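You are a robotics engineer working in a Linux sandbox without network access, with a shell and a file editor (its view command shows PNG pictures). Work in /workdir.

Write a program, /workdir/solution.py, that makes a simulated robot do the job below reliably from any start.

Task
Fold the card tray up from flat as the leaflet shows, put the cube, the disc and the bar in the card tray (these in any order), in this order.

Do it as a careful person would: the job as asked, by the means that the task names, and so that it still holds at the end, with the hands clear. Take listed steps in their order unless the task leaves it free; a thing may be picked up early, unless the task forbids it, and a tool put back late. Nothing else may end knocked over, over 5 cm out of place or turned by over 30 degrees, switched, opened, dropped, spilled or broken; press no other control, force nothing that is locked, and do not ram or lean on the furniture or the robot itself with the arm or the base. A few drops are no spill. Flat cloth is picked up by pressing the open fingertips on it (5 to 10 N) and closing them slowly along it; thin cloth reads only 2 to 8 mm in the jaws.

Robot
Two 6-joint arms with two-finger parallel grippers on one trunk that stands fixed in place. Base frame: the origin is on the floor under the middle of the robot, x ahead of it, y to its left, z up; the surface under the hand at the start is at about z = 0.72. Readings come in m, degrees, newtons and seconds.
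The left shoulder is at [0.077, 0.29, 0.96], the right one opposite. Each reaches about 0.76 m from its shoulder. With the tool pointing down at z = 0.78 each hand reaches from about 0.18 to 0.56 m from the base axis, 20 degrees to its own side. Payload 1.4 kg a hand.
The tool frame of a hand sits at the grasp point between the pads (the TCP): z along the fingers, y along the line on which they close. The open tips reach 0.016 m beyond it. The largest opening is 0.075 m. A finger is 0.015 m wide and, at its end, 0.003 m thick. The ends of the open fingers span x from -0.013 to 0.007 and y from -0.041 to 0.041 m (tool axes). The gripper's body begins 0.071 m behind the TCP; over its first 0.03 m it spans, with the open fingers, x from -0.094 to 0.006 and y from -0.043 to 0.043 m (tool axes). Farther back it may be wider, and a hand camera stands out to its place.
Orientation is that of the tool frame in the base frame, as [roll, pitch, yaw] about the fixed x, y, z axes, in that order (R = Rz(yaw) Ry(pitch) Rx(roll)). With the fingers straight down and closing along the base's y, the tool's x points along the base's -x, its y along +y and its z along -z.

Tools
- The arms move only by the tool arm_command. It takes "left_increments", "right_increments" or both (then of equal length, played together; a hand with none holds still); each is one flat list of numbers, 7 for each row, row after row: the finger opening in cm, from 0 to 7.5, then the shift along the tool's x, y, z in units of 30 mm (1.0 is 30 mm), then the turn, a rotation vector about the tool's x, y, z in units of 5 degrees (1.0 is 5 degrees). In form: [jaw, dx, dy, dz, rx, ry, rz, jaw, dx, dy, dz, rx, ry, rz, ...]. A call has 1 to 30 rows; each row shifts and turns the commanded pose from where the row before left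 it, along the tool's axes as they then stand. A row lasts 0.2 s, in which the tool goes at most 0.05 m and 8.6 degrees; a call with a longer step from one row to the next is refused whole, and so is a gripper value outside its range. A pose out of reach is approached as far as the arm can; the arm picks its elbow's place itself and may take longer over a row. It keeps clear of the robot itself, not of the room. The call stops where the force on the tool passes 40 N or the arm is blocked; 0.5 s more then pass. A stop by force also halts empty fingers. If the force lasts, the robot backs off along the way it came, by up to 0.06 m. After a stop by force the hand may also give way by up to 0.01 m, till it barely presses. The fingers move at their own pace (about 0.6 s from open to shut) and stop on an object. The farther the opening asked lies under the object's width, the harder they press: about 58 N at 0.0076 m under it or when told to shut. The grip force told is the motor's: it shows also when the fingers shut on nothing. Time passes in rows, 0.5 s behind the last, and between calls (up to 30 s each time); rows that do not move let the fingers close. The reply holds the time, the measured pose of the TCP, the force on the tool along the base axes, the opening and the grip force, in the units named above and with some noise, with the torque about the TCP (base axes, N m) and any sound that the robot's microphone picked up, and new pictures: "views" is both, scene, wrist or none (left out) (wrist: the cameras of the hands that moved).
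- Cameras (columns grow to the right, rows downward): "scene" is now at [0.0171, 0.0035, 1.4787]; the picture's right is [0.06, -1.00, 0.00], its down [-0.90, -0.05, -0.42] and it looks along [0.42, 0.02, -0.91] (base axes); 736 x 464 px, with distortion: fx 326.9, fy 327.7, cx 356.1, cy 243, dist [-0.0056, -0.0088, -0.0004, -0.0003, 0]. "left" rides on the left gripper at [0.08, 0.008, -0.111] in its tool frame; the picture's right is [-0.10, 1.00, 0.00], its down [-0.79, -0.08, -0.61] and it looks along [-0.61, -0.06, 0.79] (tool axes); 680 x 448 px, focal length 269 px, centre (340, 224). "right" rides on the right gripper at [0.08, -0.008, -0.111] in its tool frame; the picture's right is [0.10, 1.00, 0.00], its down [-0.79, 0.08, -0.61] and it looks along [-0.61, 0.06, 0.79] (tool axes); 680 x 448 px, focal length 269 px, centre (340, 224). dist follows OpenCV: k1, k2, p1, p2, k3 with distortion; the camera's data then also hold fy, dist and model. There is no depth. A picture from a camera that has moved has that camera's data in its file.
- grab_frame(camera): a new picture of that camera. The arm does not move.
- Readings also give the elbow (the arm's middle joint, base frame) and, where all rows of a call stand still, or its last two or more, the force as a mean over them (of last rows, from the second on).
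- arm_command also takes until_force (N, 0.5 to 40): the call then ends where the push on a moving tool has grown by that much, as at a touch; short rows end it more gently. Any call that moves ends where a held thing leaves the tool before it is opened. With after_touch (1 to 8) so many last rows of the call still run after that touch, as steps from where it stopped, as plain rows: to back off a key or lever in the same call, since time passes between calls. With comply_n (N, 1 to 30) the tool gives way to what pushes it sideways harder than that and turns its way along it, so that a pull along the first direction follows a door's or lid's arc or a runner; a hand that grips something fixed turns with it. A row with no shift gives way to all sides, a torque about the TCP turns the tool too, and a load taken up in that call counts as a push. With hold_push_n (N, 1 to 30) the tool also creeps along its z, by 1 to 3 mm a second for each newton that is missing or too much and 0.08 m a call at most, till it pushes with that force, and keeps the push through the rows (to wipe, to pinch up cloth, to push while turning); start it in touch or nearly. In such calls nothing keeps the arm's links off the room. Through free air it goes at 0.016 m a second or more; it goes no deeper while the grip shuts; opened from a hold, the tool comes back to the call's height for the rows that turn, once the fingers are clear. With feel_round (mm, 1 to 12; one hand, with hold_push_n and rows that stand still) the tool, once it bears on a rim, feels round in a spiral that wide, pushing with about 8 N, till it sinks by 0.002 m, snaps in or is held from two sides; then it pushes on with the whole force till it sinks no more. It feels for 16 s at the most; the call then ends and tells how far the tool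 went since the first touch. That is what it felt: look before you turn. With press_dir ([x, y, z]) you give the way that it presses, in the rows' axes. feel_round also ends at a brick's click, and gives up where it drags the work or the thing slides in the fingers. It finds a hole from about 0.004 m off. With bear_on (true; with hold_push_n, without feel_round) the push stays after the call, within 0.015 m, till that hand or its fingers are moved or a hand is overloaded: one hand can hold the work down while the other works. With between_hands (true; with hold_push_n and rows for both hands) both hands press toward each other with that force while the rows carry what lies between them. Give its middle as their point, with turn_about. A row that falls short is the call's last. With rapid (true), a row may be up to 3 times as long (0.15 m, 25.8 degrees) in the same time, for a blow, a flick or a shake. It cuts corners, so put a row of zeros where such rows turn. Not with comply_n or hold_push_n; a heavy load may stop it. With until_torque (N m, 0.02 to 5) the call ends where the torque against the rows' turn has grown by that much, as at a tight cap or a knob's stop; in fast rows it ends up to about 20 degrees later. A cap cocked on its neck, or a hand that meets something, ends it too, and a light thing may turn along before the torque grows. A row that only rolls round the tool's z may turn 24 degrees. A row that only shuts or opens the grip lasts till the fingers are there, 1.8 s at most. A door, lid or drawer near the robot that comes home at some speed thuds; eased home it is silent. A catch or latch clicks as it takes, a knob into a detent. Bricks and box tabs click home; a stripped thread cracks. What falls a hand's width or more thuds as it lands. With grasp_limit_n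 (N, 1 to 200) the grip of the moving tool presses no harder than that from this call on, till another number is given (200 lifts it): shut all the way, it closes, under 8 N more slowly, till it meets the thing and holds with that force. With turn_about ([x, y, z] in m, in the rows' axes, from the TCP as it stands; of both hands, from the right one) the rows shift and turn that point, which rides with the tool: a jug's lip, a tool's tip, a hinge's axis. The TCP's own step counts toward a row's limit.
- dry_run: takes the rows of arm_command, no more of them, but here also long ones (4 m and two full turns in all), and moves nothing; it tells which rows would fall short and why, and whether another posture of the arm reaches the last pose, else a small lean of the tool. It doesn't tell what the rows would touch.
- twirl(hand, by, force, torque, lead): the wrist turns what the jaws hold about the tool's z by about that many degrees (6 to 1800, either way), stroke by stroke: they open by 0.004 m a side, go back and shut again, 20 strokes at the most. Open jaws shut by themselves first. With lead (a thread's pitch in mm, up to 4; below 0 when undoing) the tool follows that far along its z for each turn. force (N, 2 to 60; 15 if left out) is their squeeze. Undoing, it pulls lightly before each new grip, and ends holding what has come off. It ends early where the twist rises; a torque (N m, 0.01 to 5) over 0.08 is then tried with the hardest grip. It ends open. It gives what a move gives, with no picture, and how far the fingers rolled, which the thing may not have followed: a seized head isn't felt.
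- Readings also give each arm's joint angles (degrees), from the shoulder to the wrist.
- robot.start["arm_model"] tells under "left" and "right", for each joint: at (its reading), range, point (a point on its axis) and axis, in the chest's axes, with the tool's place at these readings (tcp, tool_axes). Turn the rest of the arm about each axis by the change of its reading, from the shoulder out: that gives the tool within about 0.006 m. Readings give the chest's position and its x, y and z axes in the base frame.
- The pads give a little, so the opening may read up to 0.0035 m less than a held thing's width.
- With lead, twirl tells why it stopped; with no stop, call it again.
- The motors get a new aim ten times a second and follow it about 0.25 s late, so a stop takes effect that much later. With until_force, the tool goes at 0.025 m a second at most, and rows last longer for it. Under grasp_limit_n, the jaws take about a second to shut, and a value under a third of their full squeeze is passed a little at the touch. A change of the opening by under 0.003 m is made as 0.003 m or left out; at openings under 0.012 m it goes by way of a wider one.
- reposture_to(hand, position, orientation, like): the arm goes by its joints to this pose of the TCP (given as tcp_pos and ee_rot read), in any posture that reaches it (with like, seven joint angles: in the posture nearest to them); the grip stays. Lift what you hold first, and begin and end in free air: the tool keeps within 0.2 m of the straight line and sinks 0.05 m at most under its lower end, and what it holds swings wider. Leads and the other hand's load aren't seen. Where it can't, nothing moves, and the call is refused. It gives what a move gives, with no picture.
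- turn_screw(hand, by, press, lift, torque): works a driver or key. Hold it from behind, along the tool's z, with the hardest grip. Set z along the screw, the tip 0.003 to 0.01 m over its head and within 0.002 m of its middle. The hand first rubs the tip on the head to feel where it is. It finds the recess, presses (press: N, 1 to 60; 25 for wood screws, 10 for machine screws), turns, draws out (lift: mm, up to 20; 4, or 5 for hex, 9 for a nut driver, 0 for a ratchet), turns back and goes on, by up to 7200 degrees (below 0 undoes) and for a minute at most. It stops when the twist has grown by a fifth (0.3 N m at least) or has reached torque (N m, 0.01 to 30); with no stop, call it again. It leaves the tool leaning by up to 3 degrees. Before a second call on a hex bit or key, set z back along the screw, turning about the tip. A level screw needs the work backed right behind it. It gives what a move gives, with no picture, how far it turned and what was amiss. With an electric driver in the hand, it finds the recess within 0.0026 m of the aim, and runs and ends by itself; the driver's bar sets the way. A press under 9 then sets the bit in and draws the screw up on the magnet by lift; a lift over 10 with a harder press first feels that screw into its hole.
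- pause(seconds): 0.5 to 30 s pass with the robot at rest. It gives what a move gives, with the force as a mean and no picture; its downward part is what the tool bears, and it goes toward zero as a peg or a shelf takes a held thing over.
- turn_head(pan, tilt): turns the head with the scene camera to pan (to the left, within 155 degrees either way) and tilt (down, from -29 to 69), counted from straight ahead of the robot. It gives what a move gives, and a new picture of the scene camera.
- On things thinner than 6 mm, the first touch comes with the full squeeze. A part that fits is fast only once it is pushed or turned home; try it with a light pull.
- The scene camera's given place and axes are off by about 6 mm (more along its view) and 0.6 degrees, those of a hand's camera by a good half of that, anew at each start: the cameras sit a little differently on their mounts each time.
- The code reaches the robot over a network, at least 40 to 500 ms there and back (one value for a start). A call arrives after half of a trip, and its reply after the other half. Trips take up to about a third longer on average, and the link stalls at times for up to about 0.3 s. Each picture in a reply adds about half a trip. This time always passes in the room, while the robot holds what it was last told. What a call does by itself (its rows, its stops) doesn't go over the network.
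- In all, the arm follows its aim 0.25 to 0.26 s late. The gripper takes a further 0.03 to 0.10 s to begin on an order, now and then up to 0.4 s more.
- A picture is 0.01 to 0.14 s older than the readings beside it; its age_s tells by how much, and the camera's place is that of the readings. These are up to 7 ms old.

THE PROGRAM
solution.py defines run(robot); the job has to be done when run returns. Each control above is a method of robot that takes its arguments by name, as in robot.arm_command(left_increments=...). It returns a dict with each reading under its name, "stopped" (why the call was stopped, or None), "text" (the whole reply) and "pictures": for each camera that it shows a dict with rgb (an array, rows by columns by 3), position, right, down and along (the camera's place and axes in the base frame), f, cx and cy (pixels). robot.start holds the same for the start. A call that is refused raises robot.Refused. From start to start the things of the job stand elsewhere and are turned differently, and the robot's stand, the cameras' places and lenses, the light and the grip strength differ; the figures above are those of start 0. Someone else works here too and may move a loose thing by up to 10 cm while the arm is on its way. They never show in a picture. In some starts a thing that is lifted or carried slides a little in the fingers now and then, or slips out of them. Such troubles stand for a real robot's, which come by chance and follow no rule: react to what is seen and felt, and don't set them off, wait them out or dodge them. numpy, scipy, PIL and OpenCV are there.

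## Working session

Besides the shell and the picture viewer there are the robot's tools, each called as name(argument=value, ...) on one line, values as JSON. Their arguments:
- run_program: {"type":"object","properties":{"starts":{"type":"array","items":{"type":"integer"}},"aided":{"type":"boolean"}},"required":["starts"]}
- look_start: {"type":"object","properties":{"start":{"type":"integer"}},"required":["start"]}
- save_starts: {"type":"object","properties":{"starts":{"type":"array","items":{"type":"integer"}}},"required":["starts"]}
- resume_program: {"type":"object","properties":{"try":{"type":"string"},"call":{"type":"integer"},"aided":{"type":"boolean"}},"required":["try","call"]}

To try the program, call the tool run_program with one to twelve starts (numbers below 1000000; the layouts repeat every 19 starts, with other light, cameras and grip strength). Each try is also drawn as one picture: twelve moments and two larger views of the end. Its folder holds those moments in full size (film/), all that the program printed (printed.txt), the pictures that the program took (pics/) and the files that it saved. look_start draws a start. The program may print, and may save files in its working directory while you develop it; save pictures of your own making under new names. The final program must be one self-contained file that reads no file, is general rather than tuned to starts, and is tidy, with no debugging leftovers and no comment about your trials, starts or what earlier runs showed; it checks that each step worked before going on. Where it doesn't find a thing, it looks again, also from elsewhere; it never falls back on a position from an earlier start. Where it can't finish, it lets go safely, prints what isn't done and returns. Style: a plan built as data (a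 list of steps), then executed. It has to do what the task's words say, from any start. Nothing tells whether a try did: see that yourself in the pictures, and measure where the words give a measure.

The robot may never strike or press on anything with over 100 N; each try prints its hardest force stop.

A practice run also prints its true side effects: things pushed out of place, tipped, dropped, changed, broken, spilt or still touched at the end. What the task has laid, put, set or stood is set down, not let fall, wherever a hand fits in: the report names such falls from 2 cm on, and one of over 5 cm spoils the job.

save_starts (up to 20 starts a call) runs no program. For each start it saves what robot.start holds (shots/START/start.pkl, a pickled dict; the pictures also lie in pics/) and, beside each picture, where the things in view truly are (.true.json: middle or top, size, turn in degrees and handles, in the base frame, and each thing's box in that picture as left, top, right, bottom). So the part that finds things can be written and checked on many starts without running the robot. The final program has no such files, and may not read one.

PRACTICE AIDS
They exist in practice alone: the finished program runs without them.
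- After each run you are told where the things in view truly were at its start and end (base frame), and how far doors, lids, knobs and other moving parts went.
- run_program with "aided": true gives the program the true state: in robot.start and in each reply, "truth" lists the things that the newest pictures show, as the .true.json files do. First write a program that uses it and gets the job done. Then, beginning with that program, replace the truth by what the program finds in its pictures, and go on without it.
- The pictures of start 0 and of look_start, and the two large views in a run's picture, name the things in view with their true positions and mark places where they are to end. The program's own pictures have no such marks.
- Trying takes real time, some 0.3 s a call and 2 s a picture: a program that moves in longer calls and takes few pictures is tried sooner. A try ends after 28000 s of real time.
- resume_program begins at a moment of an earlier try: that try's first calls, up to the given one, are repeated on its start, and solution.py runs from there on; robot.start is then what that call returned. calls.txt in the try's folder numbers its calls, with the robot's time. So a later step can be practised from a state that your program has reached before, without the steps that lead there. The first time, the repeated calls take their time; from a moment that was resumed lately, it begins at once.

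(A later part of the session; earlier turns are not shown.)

```bash
cd /workdir/dev && ls -la && wc -l f*.py && cat mk.sh && cat dh.py
```

```text
total 1012
drwxr-xr-x 2 agent agent   4096 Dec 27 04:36 .
drwxr-xr-x 9 agent agent   4096 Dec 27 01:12 ..
-rw-r--r-- 1 agent agent   4045 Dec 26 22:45 arm0.py
-rw-r--r-- 1 agent agent   1358 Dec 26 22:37 base.py
-rw-r--r-- 1 agent agent  68067 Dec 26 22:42 cal.pkl
-rw-r--r-- 1 agent agent   2170 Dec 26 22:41 cal1.py
-rw-r--r-- 1 agent agent   2927 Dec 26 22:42 cal2.py
-rw-r--r-- 1 agent agent 503702 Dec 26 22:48 cal3.pkl
-rw-r--r-- 1 agent agent   3230 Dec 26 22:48 cal3.py
-rw-r--r-- 1 agent agent   3214 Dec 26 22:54 cal4.py
-rw-r--r-- 1 agent agent   3131 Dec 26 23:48 chain2.py
-rw-r--r-- 1 agent agent   6770 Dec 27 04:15 dh.py
-rw-r--r-- 1 agent agent    622 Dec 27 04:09 draw.py
-rw-r--r-- 1 agent agent    409 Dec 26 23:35 dry.py
-rw-r--r-- 1 agent agent   1471 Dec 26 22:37 e1.py
-rw-r--r-- 1 agent agent    589 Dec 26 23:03 e10.py
-rw-r--r-- 1 agent agent   1523 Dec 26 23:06 e11.py
-rw-r--r-- 1 agent agent   1579 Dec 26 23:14 e12.py
-rw-r--r-- 1 agent agent   1559 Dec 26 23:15 e13.py
-rw-r--r-- 1 agent agent   1196 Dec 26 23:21 e14.py
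-rw-r--r-- 1 agent agent   2325 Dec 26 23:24 e15.py
-rw-r--r-- 1 agent agent   2111 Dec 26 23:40 e16.py
-rw-r--r-- 1 agent agent   1056 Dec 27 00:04 e17.py
-rw-r--r-- 1 agent agent   1307 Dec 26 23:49 e18.py
-rw-r--r-- 1 agent agent    932 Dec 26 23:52 e19.py
-rw-r--r-- 1 agent agent   1917 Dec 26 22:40 e2.py
-rw-r--r-- 1 agent agent   1877 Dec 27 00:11 e20.py
-rw-r--r-- 1 agent agent    942 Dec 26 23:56 e21.py
-rw-r--r-- 1 agent agent   1337 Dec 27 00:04 e22.py
-rw-r--r-- 1 agent agent   4626 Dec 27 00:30 e23.py
-rw-r--r-- 1 agent agent   1402 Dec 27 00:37 e24.py
-rw-r--r-- 1 agent agent   1235 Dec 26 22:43 e3.py
-rw-r--r-- 1 agent agent    155 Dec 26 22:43 e4.py
-rw-r--r-- 1 agent agent    965 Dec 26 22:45 e5.py
-rw-r--r-- 1 agent agent    831 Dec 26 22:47 e6.py
-rw-r--r-- 1 agent agent    113 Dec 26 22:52 e7.py
-rw-r--r-- 1 agent agent   1738 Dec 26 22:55 e8.py
-rw-r--r-- 1 agent agent   1509 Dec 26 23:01 e9.py
-rw-r--r-- 1 agent agent    259 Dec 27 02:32 ed.py
-rw-r--r-- 1 agent agent   3573 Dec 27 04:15 f1_base.py
-rw-r--r-- 1 agent agent   7301 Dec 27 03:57 f2_things.py
-rw-r--r-- 1 agent agent  14165 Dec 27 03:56 f3_see.py
-rw-r--r-- 1 agent agent  11166 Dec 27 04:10 f4_arm.py
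-rw-r--r-- 1 agent agent  10450 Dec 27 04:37 f5_move.py
-rw-r--r-- 1 agent agent  14584 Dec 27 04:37 f6_folds.py
-rw-r--r-- 1 agent agent   5410 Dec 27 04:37 f7_plan.py
-rw-r--r-- 1 agent agent  17325 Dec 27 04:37 f8_job.py
-rw-r--r-- 1 agent agent    749 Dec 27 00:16 fake.py
-rw-r--r-- 1 agent agent   2887 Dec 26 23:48 fit2.py
-rw-r--r-- 1 agent agent   1149 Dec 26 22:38 geo1.py
-rw-r--r-- 1 agent agent   1729 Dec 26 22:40 kin.py
-rw-r--r-- 1 agent agent   1186 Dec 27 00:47 leaflets.pkl
-rw-r--r-- 1 agent agent   1789 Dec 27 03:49 lg.py
-rw-r--r-- 1 agent agent   1363 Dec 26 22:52 map1.py
-rwxr-xr-x 1 agent agent    407 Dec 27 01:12 mk.sh
-rw-r--r-- 1 agent agent    929 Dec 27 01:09 mkworlds.py
-rw-r--r-- 1 agent agent   1237 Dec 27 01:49 mkworlds2.py
-rw-r--r-- 1 agent agent    964 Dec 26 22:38 mont.py
-rw-r--r-- 1 agent agent    686 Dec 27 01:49 old_crease.py
-rw-r--r-- 1 agent agent   1602 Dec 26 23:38 plate1.py
-rw-r--r-- 1 agent agent    270 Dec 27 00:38 r.py
-rw-r--r-- 1 agent agent   1069 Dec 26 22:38 rect.py
-rw-r--r-- 1 agent agent    526 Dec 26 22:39 rect2.py
-rw-r--r-- 1 agent agent   8689 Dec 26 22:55 s_arm.py
-rw-r--r-- 1 agent agent   2922 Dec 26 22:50 s_base.py
-rw-r--r-- 1 agent agent   7458 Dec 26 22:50 s_view.py
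-rw-r--r-- 1 agent agent   1860 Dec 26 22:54 t_apex.py
-rw-r--r-- 1 agent agent   1965 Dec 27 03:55 t_check.py
-rw-r--r-- 1 agent agent    858 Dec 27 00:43 t_col.py
-rw-r--r-- 1 agent agent   2539 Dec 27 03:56 t_cube.py
-rw-r--r-- 1 agent agent   1891 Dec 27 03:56 t_find.py
-rw-r--r-- 1 agent agent   1418 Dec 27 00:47 t_fit.py
-rw-r--r-- 1 agent agent   1884 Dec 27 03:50 t_fric.py
-rw-r--r-- 1 agent agent   1544 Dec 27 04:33 t_grip.py
-rw-r--r-- 1 agent agent   1175 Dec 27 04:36 t_hyst.py
-rw-r--r-- 1 agent agent    680 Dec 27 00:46 t_leaf.py
-rw-r--r-- 1 agent agent   2513 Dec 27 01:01 t_map.py
-rw-r--r-- 1 agent agent   1779 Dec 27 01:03 t_parts.py
-rw-r--r-- 1 agent agent   2727 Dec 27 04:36 t_pic.py
-rw-r--r-- 1 agent agent   3094 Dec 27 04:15 t_plan.py
-rw-r--r-- 1 agent agent   2317 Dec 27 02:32 t_refit.py
-rw-r--r-- 1 agent agent    892 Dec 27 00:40 t_room.py
-rw-r--r-- 1 agent agent   2901 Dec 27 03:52 t_spot.py
-rw-r--r-- 1 agent agent   1082 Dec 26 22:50 t_tips.py
-rw-r--r-- 1 agent agent    892 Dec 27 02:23 tab.py
-rw-r--r-- 1 agent agent   3963 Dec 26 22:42 vis0.py
-rw-r--r-- 1 agent agent  11260 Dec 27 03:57 worlds.pkl
-rw-r--r-- 1 agent agent    971 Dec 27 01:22 x1.py
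-rw-r--r-- 1 agent agent   5187 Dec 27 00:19 xp.py
  127 f1_base.py
  170 f2_things.py
  256 f3_see.py
  212 f4_arm.py
  183 f5_move.py
  266 f6_folds.py
  101 f7_plan.py
  331 f8_job.py
   12 fake.py
   38 fit2.py
 1696 total
#!/bin/bash
# ./mk.sh            -> the final program;  ./mk.sh 'SETTINGS' [files] -> with the dev harness
cd /workdir/dev; cat f1_base.py f2_things.py f3_see.py f4_arm.py f5_move.py f6_folds.py f7_plan.py f8_job.py > ../solution.py
if [ $# -gt 0 ]; then cat dh.py >> ../solution.py; echo "$1" >> ../solution.py; shift; for f in $@; do cat $f >> ../solution.py; done; fi
python -m py_compile ../solution.py


# ======================================================================== dev harness
import pickle, time, traceback, os
np.set_printoptions(precision=1, suppress=True, linewidth=200)
RESUME, UNTIL, ACTS, VERBOSE = None, 99, 999, False
class Halt(Exception): pass
say, TRACE, SUMMARY = print, open('trace.txt', 'w'), []
def print(*a):
    say(*a, file=TRACE, flush=True); s = ' '.join(map(str, a))
    if any(s.startswith(p.aim + ':') for p in PLAN): SUMMARY.append(f"{JOB.hands.robot.n}:{s.split()[0]}:{s.split(': ', 1)[1][:60]}")
    elif s.startswith(('UNDONE', 'halt', 'Traceback')) or 'File' in s: SUMMARY.append(s)
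class Spy:
    def __init__(s, robot, state):
        s.r, s.Refused, s.log = robot, robot.Refused, []
        s.start = state['start'] if state else dict(robot.start)
        s.n, s.known = (state['n'], state['known']) if state else (0, {})
        s.t = robot.start['time_s']; s.note(robot.start)
    def note(s, o):
        if o.get('pictures') and 'truth' in o: s.known.update({t['name']: t for t in o['truth']})
        s.t = o.get('time_s', s.t)
    def __getattr__(s, name):
        def f(**kw):
            if VERBOSE and name == 'arm_command': kw['views'] = VERBOSE
            o = getattr(s.r, name)(**kw); s.n += 1; s.note(o)
            s.log.append((s.n, name, kw, {k: bool(v) if k == 'pictures' else v for k, v in o.items()}))
            for line in o['text'].split('\n'):
                if not line.startswith(('left_', 'right_', 'chest', 'head', 'time', 'left joints', 'right joints', 'truth', 'stops so far')) and line.strip() not in ('', 'taken'): print(f'   [{s.n}]', line[:150])
            return o
        return f
def short(c): return c[0][0] + ''.join('+' if k > 0 else '-' for k in c[1:])
def true_angles(job):
    K = job.hands.robot.known
    if 'card tray' not in K: return {}
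    f = 1 if abs(wrap(K['card tray']['yaw'] - job.tray.frame.yaw)) < 90 else -1
    E, S = {f: 'right', -f: 'left'}, {f: 'back', -f: 'front'}
    name = lambda c: f'{S[c[1]]} wall' if c[0] == 'wall' else f'{E[c[1]]} {S[c[2]]} ear' if c[0] == 'ear' else E[c[1]] + {'outer': ' outer wall', 'top': ' wall top', 'inner': ' inner wall'}[c[0]]
    return {c: K.get('card tray ' + name(c), {'now': np.nan})['now'] for c in Tray.CREASES}
def report(job):
    if not job.tray: return ''
    K, T, t = job.hands.robot.known, true_angles(job), job.tray
    s = f'({t.frame.pose[0]:.3f},{t.frame.pose[1]:.3f},{wrap(t.frame.yaw):.0f})'
    if T: s += f" err {(t.frame.pose[:2] - K['card tray']['centre'][:2]) * 1000} {wrap(t.frame.yaw - K['card tray']['yaw'], 180):.0f}"
    old = getattr(job, 'shown', {}); job.shown = {c: (a, T.get(c, a)) for c, a in t.angles.items()}
    for c, (a, b) in reversed(job.shown.items()):
        if max(abs(a - old.get(c, (0, 0))[0]), abs(b - old.get(c, (0, 0))[1])) > 2.5: s += f' {short(c)} {a:.0f}' + (f'/{b:.0f}' if T else '')
        else: job.shown[c] = old.get(c, (0, 0))
    return s
def parts_report(job):
    K = job.hands.robot.known
    return ' '.join(f"{k.name}{'*' * (k in job.placed)} " + (f"{(p.frame.pose[:2] - K[k.name]['centre'][:2]) * 1000}{wrap(p.frame.yaw - K[k.name]['yaw'] - 90, k.period):.0f}" if k.name in K else str(p.frame.pose * (1000, 1000, 1))) for k, p in job.parts.items())
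def save_state(job):
    spy = job.hands.robot
    d = dict(start=spy.start, n=spy.n, known=spy.known, head=dict(job.hands.cameras['scene'].__dict__),
             arms=[{k: v for k, v in a.__dict__.items() if k != 'chain'} for a in job.hands.arms],
             table=job.table and job.table.points()[:, :2], tray=job.tray and (job.tray.frame.pose, job.tray.angles), marks=job.tray and job.tray.marks, leaflet=job.leaflet and job.leaflet.frame.pose,
             parts={k.name: p.frame.pose for k, p in job.parts.items()}, placed=[k.name for k in job.placed],
             rest={k: v for k, v in job.__dict__.items() if k not in ('hands', 'arms', 'table', 'tray', 'leaflet', 'parts', 'placed', 'head_poses', 'shown')})
    pickle.dump(d, open(f'state_{spy.n}.pkl', 'wb'))
def load_state(job, d):
    job.hands.cameras['scene'].__dict__.update(d['head'])
    for a, v in zip(job.hands.arms, d['arms']): a.__dict__.update(v)
    if d['tray']: job.table, job.tray, job.leaflet = Table(d['table']), Tray(*d['tray']), Leaflet(d['leaflet'])
    if d['tray']: job.tray = job.tray.marked(*d.get('marks', d['rest'].get('marks', ())))
    job.parts = {k: k(d['parts'][k.name]) for k in PARTS if k.name in d['parts']}; job.placed = {k for k in PARTS if k.name in d['placed']}
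    job.__dict__.update({k: v for k, v in d['rest'].items() if k != 'clicks' or 'marks' in d['rest'] or 'marks' in d})
def pack(view): return {k: v.astype(np.float16) if k in ('hue', 'light', 'open') else v for k, v in view.__dict__.items()}
_fit_tray, _follow, FITS, NOTES = fit_tray, Hands.follow, [], []
def fit_tray(views, tray, outcomes, span, yaws):
    out = _fit_tray(views, tray, outcomes, span, yaws); NOTES.append(f'q{out[1]:.2f}')
    pickle.dump(dict(views=[pack(v) for v in views], tray=(tray.frame.pose, tray.angles), marks=tray.marks, outcomes=outcomes, span=span, yaws=yaws,
                     out=(out[0].frame.pose, out[0].angles, out[1]), truth=JOB.tray and true_angles(JOB), known=JOB.hands.robot.known), open(f'fit_{JOB.hands.robot.n}.pkl', 'wb'))
    return out
def follow(self, arm, frame, stops):
    if len(stops) > 1:
        R = stops[0].R
        NOTES.append(f'{arm.hand[0]}{len(stops)}@{self.robot.n}')
    _follow(self, arm, frame, stops)
Hands.follow = follow
def wrapped(step):
    def act(job):
        global ACTS
        if ACTS <= 0: raise Halt
        ACTS -= 1
        try: step.act(job)
        finally:
            print(f"{job.hands.robot.n} t{job.hands.robot.t:.0f} {step.aim.split()[0]} {' '.join(NOTES)} {report(job)} {parts_report(job) if step.aim.split()[0] in ('put', 'find', 'learn') else ''}"); NOTES.clear()
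            if not job.away(): save_state(job)
    return replace(step, act=act)
def run(robot):
    global JOB
    state = RESUME and pickle.load(open('/workdir/runs/' + RESUME, 'rb'))
    if state: open('resumed.txt', 'w').write(RESUME)
    spy = Spy(robot, state); JOB = job = Job(spy)
    if state: load_state(job, state); report(job) if job.tray else 0
    try:
        if 'experiment' in globals(): return experiment(job)
        undone = carry_out(job, [wrapped(s) for s in PLAN[state['step'] if state and 'step' in state else FIRST:UNTIL]])
        print('UNDONE', [s.aim for s in undone][:1], 'clicks', {k: len(v) for k, v in job.clicks.items() if v})
    except Halt: print('halt')
    except Exception: print(traceback.format_exc()[-900:])
    finally: pickle.dump(spy.log, open('log.pkl', 'wb')); say(' | '.join(SUMMARY)[-700:], f'calls {spy.n} t {spy.t:.0f}')
FIRST = 0
```

```bash
cd /workdir/dev && cat f1*.py f2*.py
```

```text
"""Folds a card tray up from its flat blank and puts a cube, a disc and a bar in it.

World places are in metres in the robot's base frame. Places on the tray are in millimetres in the tray's frame:
x runs along the tray toward the end that is being closed, y across it, z up from the table. Angles are degrees.
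"""
import re
from collections import Counter, defaultdict
from contextlib import contextmanager, suppress
from copy import copy
from dataclasses import dataclass, replace
from functools import partial
from itertools import accumulate, chain, cycle, product

import cv2
import numpy as np
from scipy.ndimage import map_coordinates
from scipy.optimize import least_squares
from scipy.spatial import ConvexHull
from scipy.spatial.transform import Rotation

HANDS = ('left', 'right')
TABLE = 0.72
UP = np.array([0.0, 0.0, 1.0])


class Trouble(Exception):
    """An action did not go as planned."""


# ---------------------------------------------------------------------------------------------------- geometry

def sin(degrees):
    return np.sin(np.radians(degrees))


def cos(degrees):
    return np.cos(np.radians(degrees))


def turn(axis, degrees):
    """The turn about x, y or z (0, 1, 2), for one angle or an array of them."""
    c, s = cos(degrees), sin(degrees)
    R = np.zeros(np.shape(degrees) + (3, 3))
    i, j = (axis + 1) % 3, (axis + 2) % 3
    R[..., axis, axis], R[..., i, i], R[..., j, j], R[..., j, i], R[..., i, j] = 1, c, c, s, -s
    return R


rx, ry, rz = (partial(turn, axis) for axis in range(3))


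def rot(vector):
    return cv2.Rodrigues(np.radians(vector))[0]


def rotvec(R):
    return Rotation.from_matrix(R).as_rotvec(degrees=True)


def apply(R, v):
    return (R @ np.asarray(v, float)[..., None])[..., 0]


def norm(v):
    return np.linalg.norm(v, axis=-1)


def unit(v):
    return v / (norm(v)[..., None] + 1e-12)


def atan2(y, x):
    return np.degrees(np.arctan2(y, x))


def wrap(degrees, period=360):
    return (degrees + period / 2) % period - period / 2


def tool(heading, tilt=0, roll=0):
    """Tool axes from the hand's heading, the fingers' lean toward it, and their lean to its left."""
    return rz(heading) @ ry(-np.asarray(tilt)) @ rx(roll) @ np.diag([-1.0, 1.0, -1.0])


def grid(*axes):
    return np.stack(np.meshgrid(*axes, indexing='ij'), -1).reshape(-1, len(axes))


def cuboid(*half):
    return grid(*[(-h, h) for h in half])


class Frame:
    """A place (x, y) and a yaw on the table, or an array of them; its own coordinates are millimetres."""

    def __init__(self, pose):
        self.pose = np.array(pose, float)
        self.origin, self.yaw = self.pose * (1, 1, 0) + UP * TABLE, self.pose[..., 2]
        self.R = rz(self.yaw)

    def world(self, points):
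        offsets = np.asarray(points) @ self.R.swapaxes(-1, -2) / 1000
        return offsets + (self.origin if self.pose.ndim == 1 else self.origin[:, None])

    def local(self, points):
        return (points - self.origin) @ self.R * 1000


WORLD = Frame((0, 0, 0))


@dataclass
class Box:
    centre: np.ndarray
    axes: np.ndarray
    half: np.ndarray

    def distance(self, points):
        beyond = np.abs((points - self.centre) @ self.axes) - self.half
        return norm(np.maximum(beyond, 0)) + np.minimum(beyond.max(-1), 0)


TOP = Box(UP * (TABLE - 0.1), np.eye(3), np.array([1.5, 1.5, 0.1]))
SHELF = Box(np.array([0.0, 0.0, 0.825]), np.eye(3), np.array([0.158, 0.5, 0.033]))      # the robot's own
SHOULDERS = [Box(np.array([0.06, y, 0.94]), np.eye(3), np.array([0.095, 0.07, 0.09])) for y in (0.3, -0.3)]


# ---------------------------------------------------------------------------------------------------- the things

CARD = 3.0                                          # the card's thickness
SIDE, WALL = 61.5, 53.4                             # a long wall's crease and its width
EAR = 94.9                                          # an ear's crease
END_CREASES = {'outer': 98.3, 'top': 151.3, 'inner': 158.15}
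SIGNS = (1, -1)


def blank_panels():
    """The blank's convex panels, each with its outline and the creases that carry it."""
    def strip(x0, y0, x1, y1):
        return [(x0, -y0), (x1, -y1), (x1, y1), (x0, y0)]

    panels = [(strip(-98.3, SIDE, 98.3, SIDE), [])]
    for side in SIGNS:
        panels.append((np.array([(-EAR, SIDE), (EAR, SIDE), (EAR, 114.9), (-EAR, 114.9)]) * (1, side), [('wall', side)]))
    for end in SIGNS:
        creases = [(name, end) for name in END_CREASES]
        strips = strip(98.3, 63, 151.3, 63), strip(151.3, 59.5, 158.15, 59), strip(158.15, 59, 209.7, 56)
        panels += [(np.array(outline) * (end, 1), creases[:k + 1]) for k, outline in enumerate(strips)]
        for side in SIGNS:
            ear = np.array([(EAR, 65), (152.8, 66), (152.8, 96.9), (127.8, 110.7), (EAR, 112.9)])
            tab = np.array(strip(209.7, 11, 212.5, 11)) + (0, 32.5)
            panels += [(ear * (end, side), [('wall', side), ('ear', end, side)]), (tab * (end, side), creases)]
    return [(np.array([(x, y, z) for z in (0, CARD) for x, y in outline]), creases) for outline, creases in panels]


class Thing:
    """A thing on the table, as convex solids that its frame places."""
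    size, droop = None, 0                           # droop: how many mm its far side hangs down when it is carried

    def __init__(self, pose, angles=None):
        self.frame, self.angles = Frame(pose), dict(angles or {})

    def changed(self, shift=0, angles=None):
        thing = copy(self)
        thing.frame, thing.angles = Frame(self.frame.pose + shift), {**self.angles, **(angles or {})}
        return thing

    def corners(self):
        return cuboid(*self.size / 2) + UP * self.size[2] / 2

    def solids(self):
        return [np.arange(len(self.corners()))]

    def points(self):
        return self.frame.world(self.corners())

    def face(self):
        """The points of what shows the thing's own colour."""
        return self.points()

    def boxes(self):
        return [Box(self.frame.world(UP * self.size[2] / 2), self.frame.R, self.size / 2000)]

    def cloud(self):
        """Points spread over the thing, in its own frame."""
        return np.concatenate([self.corners() * (share, 1, 1) for share in (1, 0.35)])


class Part(Thing):
    """A metal part. Its sides mirror what lies around, so only its top has a colour of its own."""

    def face(self):
        return self.frame.world(self.corners() * (1, 1, 0) + UP * self.size[2])


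class Cube(Part):
    name, size, period, black = 'cube', np.array([33.0, 33.0, 33.0]), 90, True


class Bar(Part):
    name, size, period, black = 'bar', np.array([70.0, 18.0, 18.0]), 180, False


class Disc(Part):
    name, size, period, black = 'disc', np.array([46.0, 46.0, 20.0]), 15, False

    def corners(self):
        around, z = grid(np.arange(0, 360, 15), (0, self.size[2])).T
        return np.stack([cos(around) * self.size[0] / 2, sin(around) * self.size[0] / 2, z], -1)


class Table(Thing):
    """The convex hull of places (x, y) on the table top."""

    def __init__(self, places):
        super().__init__((0, 0, 0))
        self.hull = ConvexHull(places)
        self.middle, self.span = (self.hull.min_bound + self.hull.max_bound) / 2, (self.hull.max_bound - self.hull.min_bound).max() / 2

    def corners(self):
        return self.hull.points[self.hull.vertices] @ np.eye(2, 3) * 1000

    def inside(self, points):
        """How many mm from the edge the points lie."""
        return -1000 * (points[..., :2] @ self.hull.equations[:, :2].T + self.hull.equations[:, 2]).max(-1)


class Leaflet(Thing):
    """The sign with the instructions: a sheet that leans back, toward +y, on a strut."""

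    def corners(self):
        return np.array([(-210, 0, 0), (210, 0, 0), (210, 0, 297), (-210, 0, 297)]) @ rx(-27).T

    def boxes(self):
        sheet = Box(self.frame.world(rx(-27) @ (0, 30, 148)), self.frame.R @ rx(-27), np.array([0.21, 0.03, 0.15]))
        return [sheet, Box(self.frame.world((0, 150, 120)), self.frame.R, np.array([0.21, 0.05, 0.12]))]


class Tray(Thing):
    """The card, with an angle for each crease, and marks for walls seen square, ears swung in and ends locked."""
    droop, marks, PANELS = 25, frozenset(), blank_panels()
    FLAT = np.concatenate([corners for corners, _ in PANELS])
    SOLIDS = np.split(np.arange(len(FLAT)), np.cumsum([len(corners) for corners, _ in PANELS])[:-1])
    # Each crease with the coordinate that it crosses, that coordinate's sign and its place; outermost first.
    CREASES = {**{(name, end): (0, end, END_CREASES[name]) for name in ('inner', 'top', 'outer') for end in SIGNS},
               **{('ear', end, side): (0, end, EAR) for end in SIGNS for side in SIGNS},
               **{('wall', side): (1, side, SIDE) for side in SIGNS}}

    def __init__(self, pose, angles=None):
        super().__init__(pose, angles or dict.fromkeys(self.CREASES, 0.0))

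    def marked(self, *marks):
        tray = self.changed()
        tray.marks = self.marks | set(marks)
        tray.angles.update(dict.fromkeys(tray.fixed(), 89.5))
        return tray

    def fixed(self):
        """The creases that are known to be square: ears that were swung in, and those that the locked ends hold."""
        ends = [end for end in SIGNS if ('locked', end) in self.marks]
        return [c for c in self.CREASES if c in self.marks or ends and (c[0] == 'wall' or c[1] in ends)]

    def corners(self):
        corners = self.FLAT.copy()
        for crease, (i, sign, place) in self.CREASES.items():
            k = CARRIED[crease]
            bent = (sign * corners[k, i] - place + 1j * (corners[k, 2] - CARD / 2)) * np.exp(1j * np.radians(self.angles[crease]))
            corners[k, i], corners[k, 2] = sign * (bent.real + place), bent.imag + CARD / 2
        return corners

    def solids(self):
        return self.SOLIDS

    def boxes(self):
        points, boxes = self.points(), []
        for solid in self.SOLIDS:
            P = points[solid]
            up, along = unit(P[len(P) // 2] - P[0]), unit(P[-1] - P[len(P) // 2])
            axes = np.stack([along, np.cross(up, along), up], -1)
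            low, high = (P @ axes).min(0), (P @ axes).max(0)
            boxes.append(Box(axes @ (low + high) / 2, axes, (high - low) / 2))
        return boxes

    def cloud(self):
        corners, points = self.corners(), []
        for solid in self.SOLIDS:
            a, b, *_, c, d = corners[solid[:len(solid) // 2]]
            u, v = grid(*[np.linspace(0, 1, 2 + int(norm(e - a) / 30)) for e in (b, d)]).T[..., None]
            points.append((a + u * (b - a)) * (1 - v) + (d + u * (c - d)) * v)
        return np.concatenate(points)


CARRIED = {crease: np.concatenate([solid for solid, (_, creases) in zip(Tray.SOLIDS, Tray.PANELS) if crease in creases])
           for crease in Tray.CREASES}
PARTS = (Bar, Disc, Cube)
```

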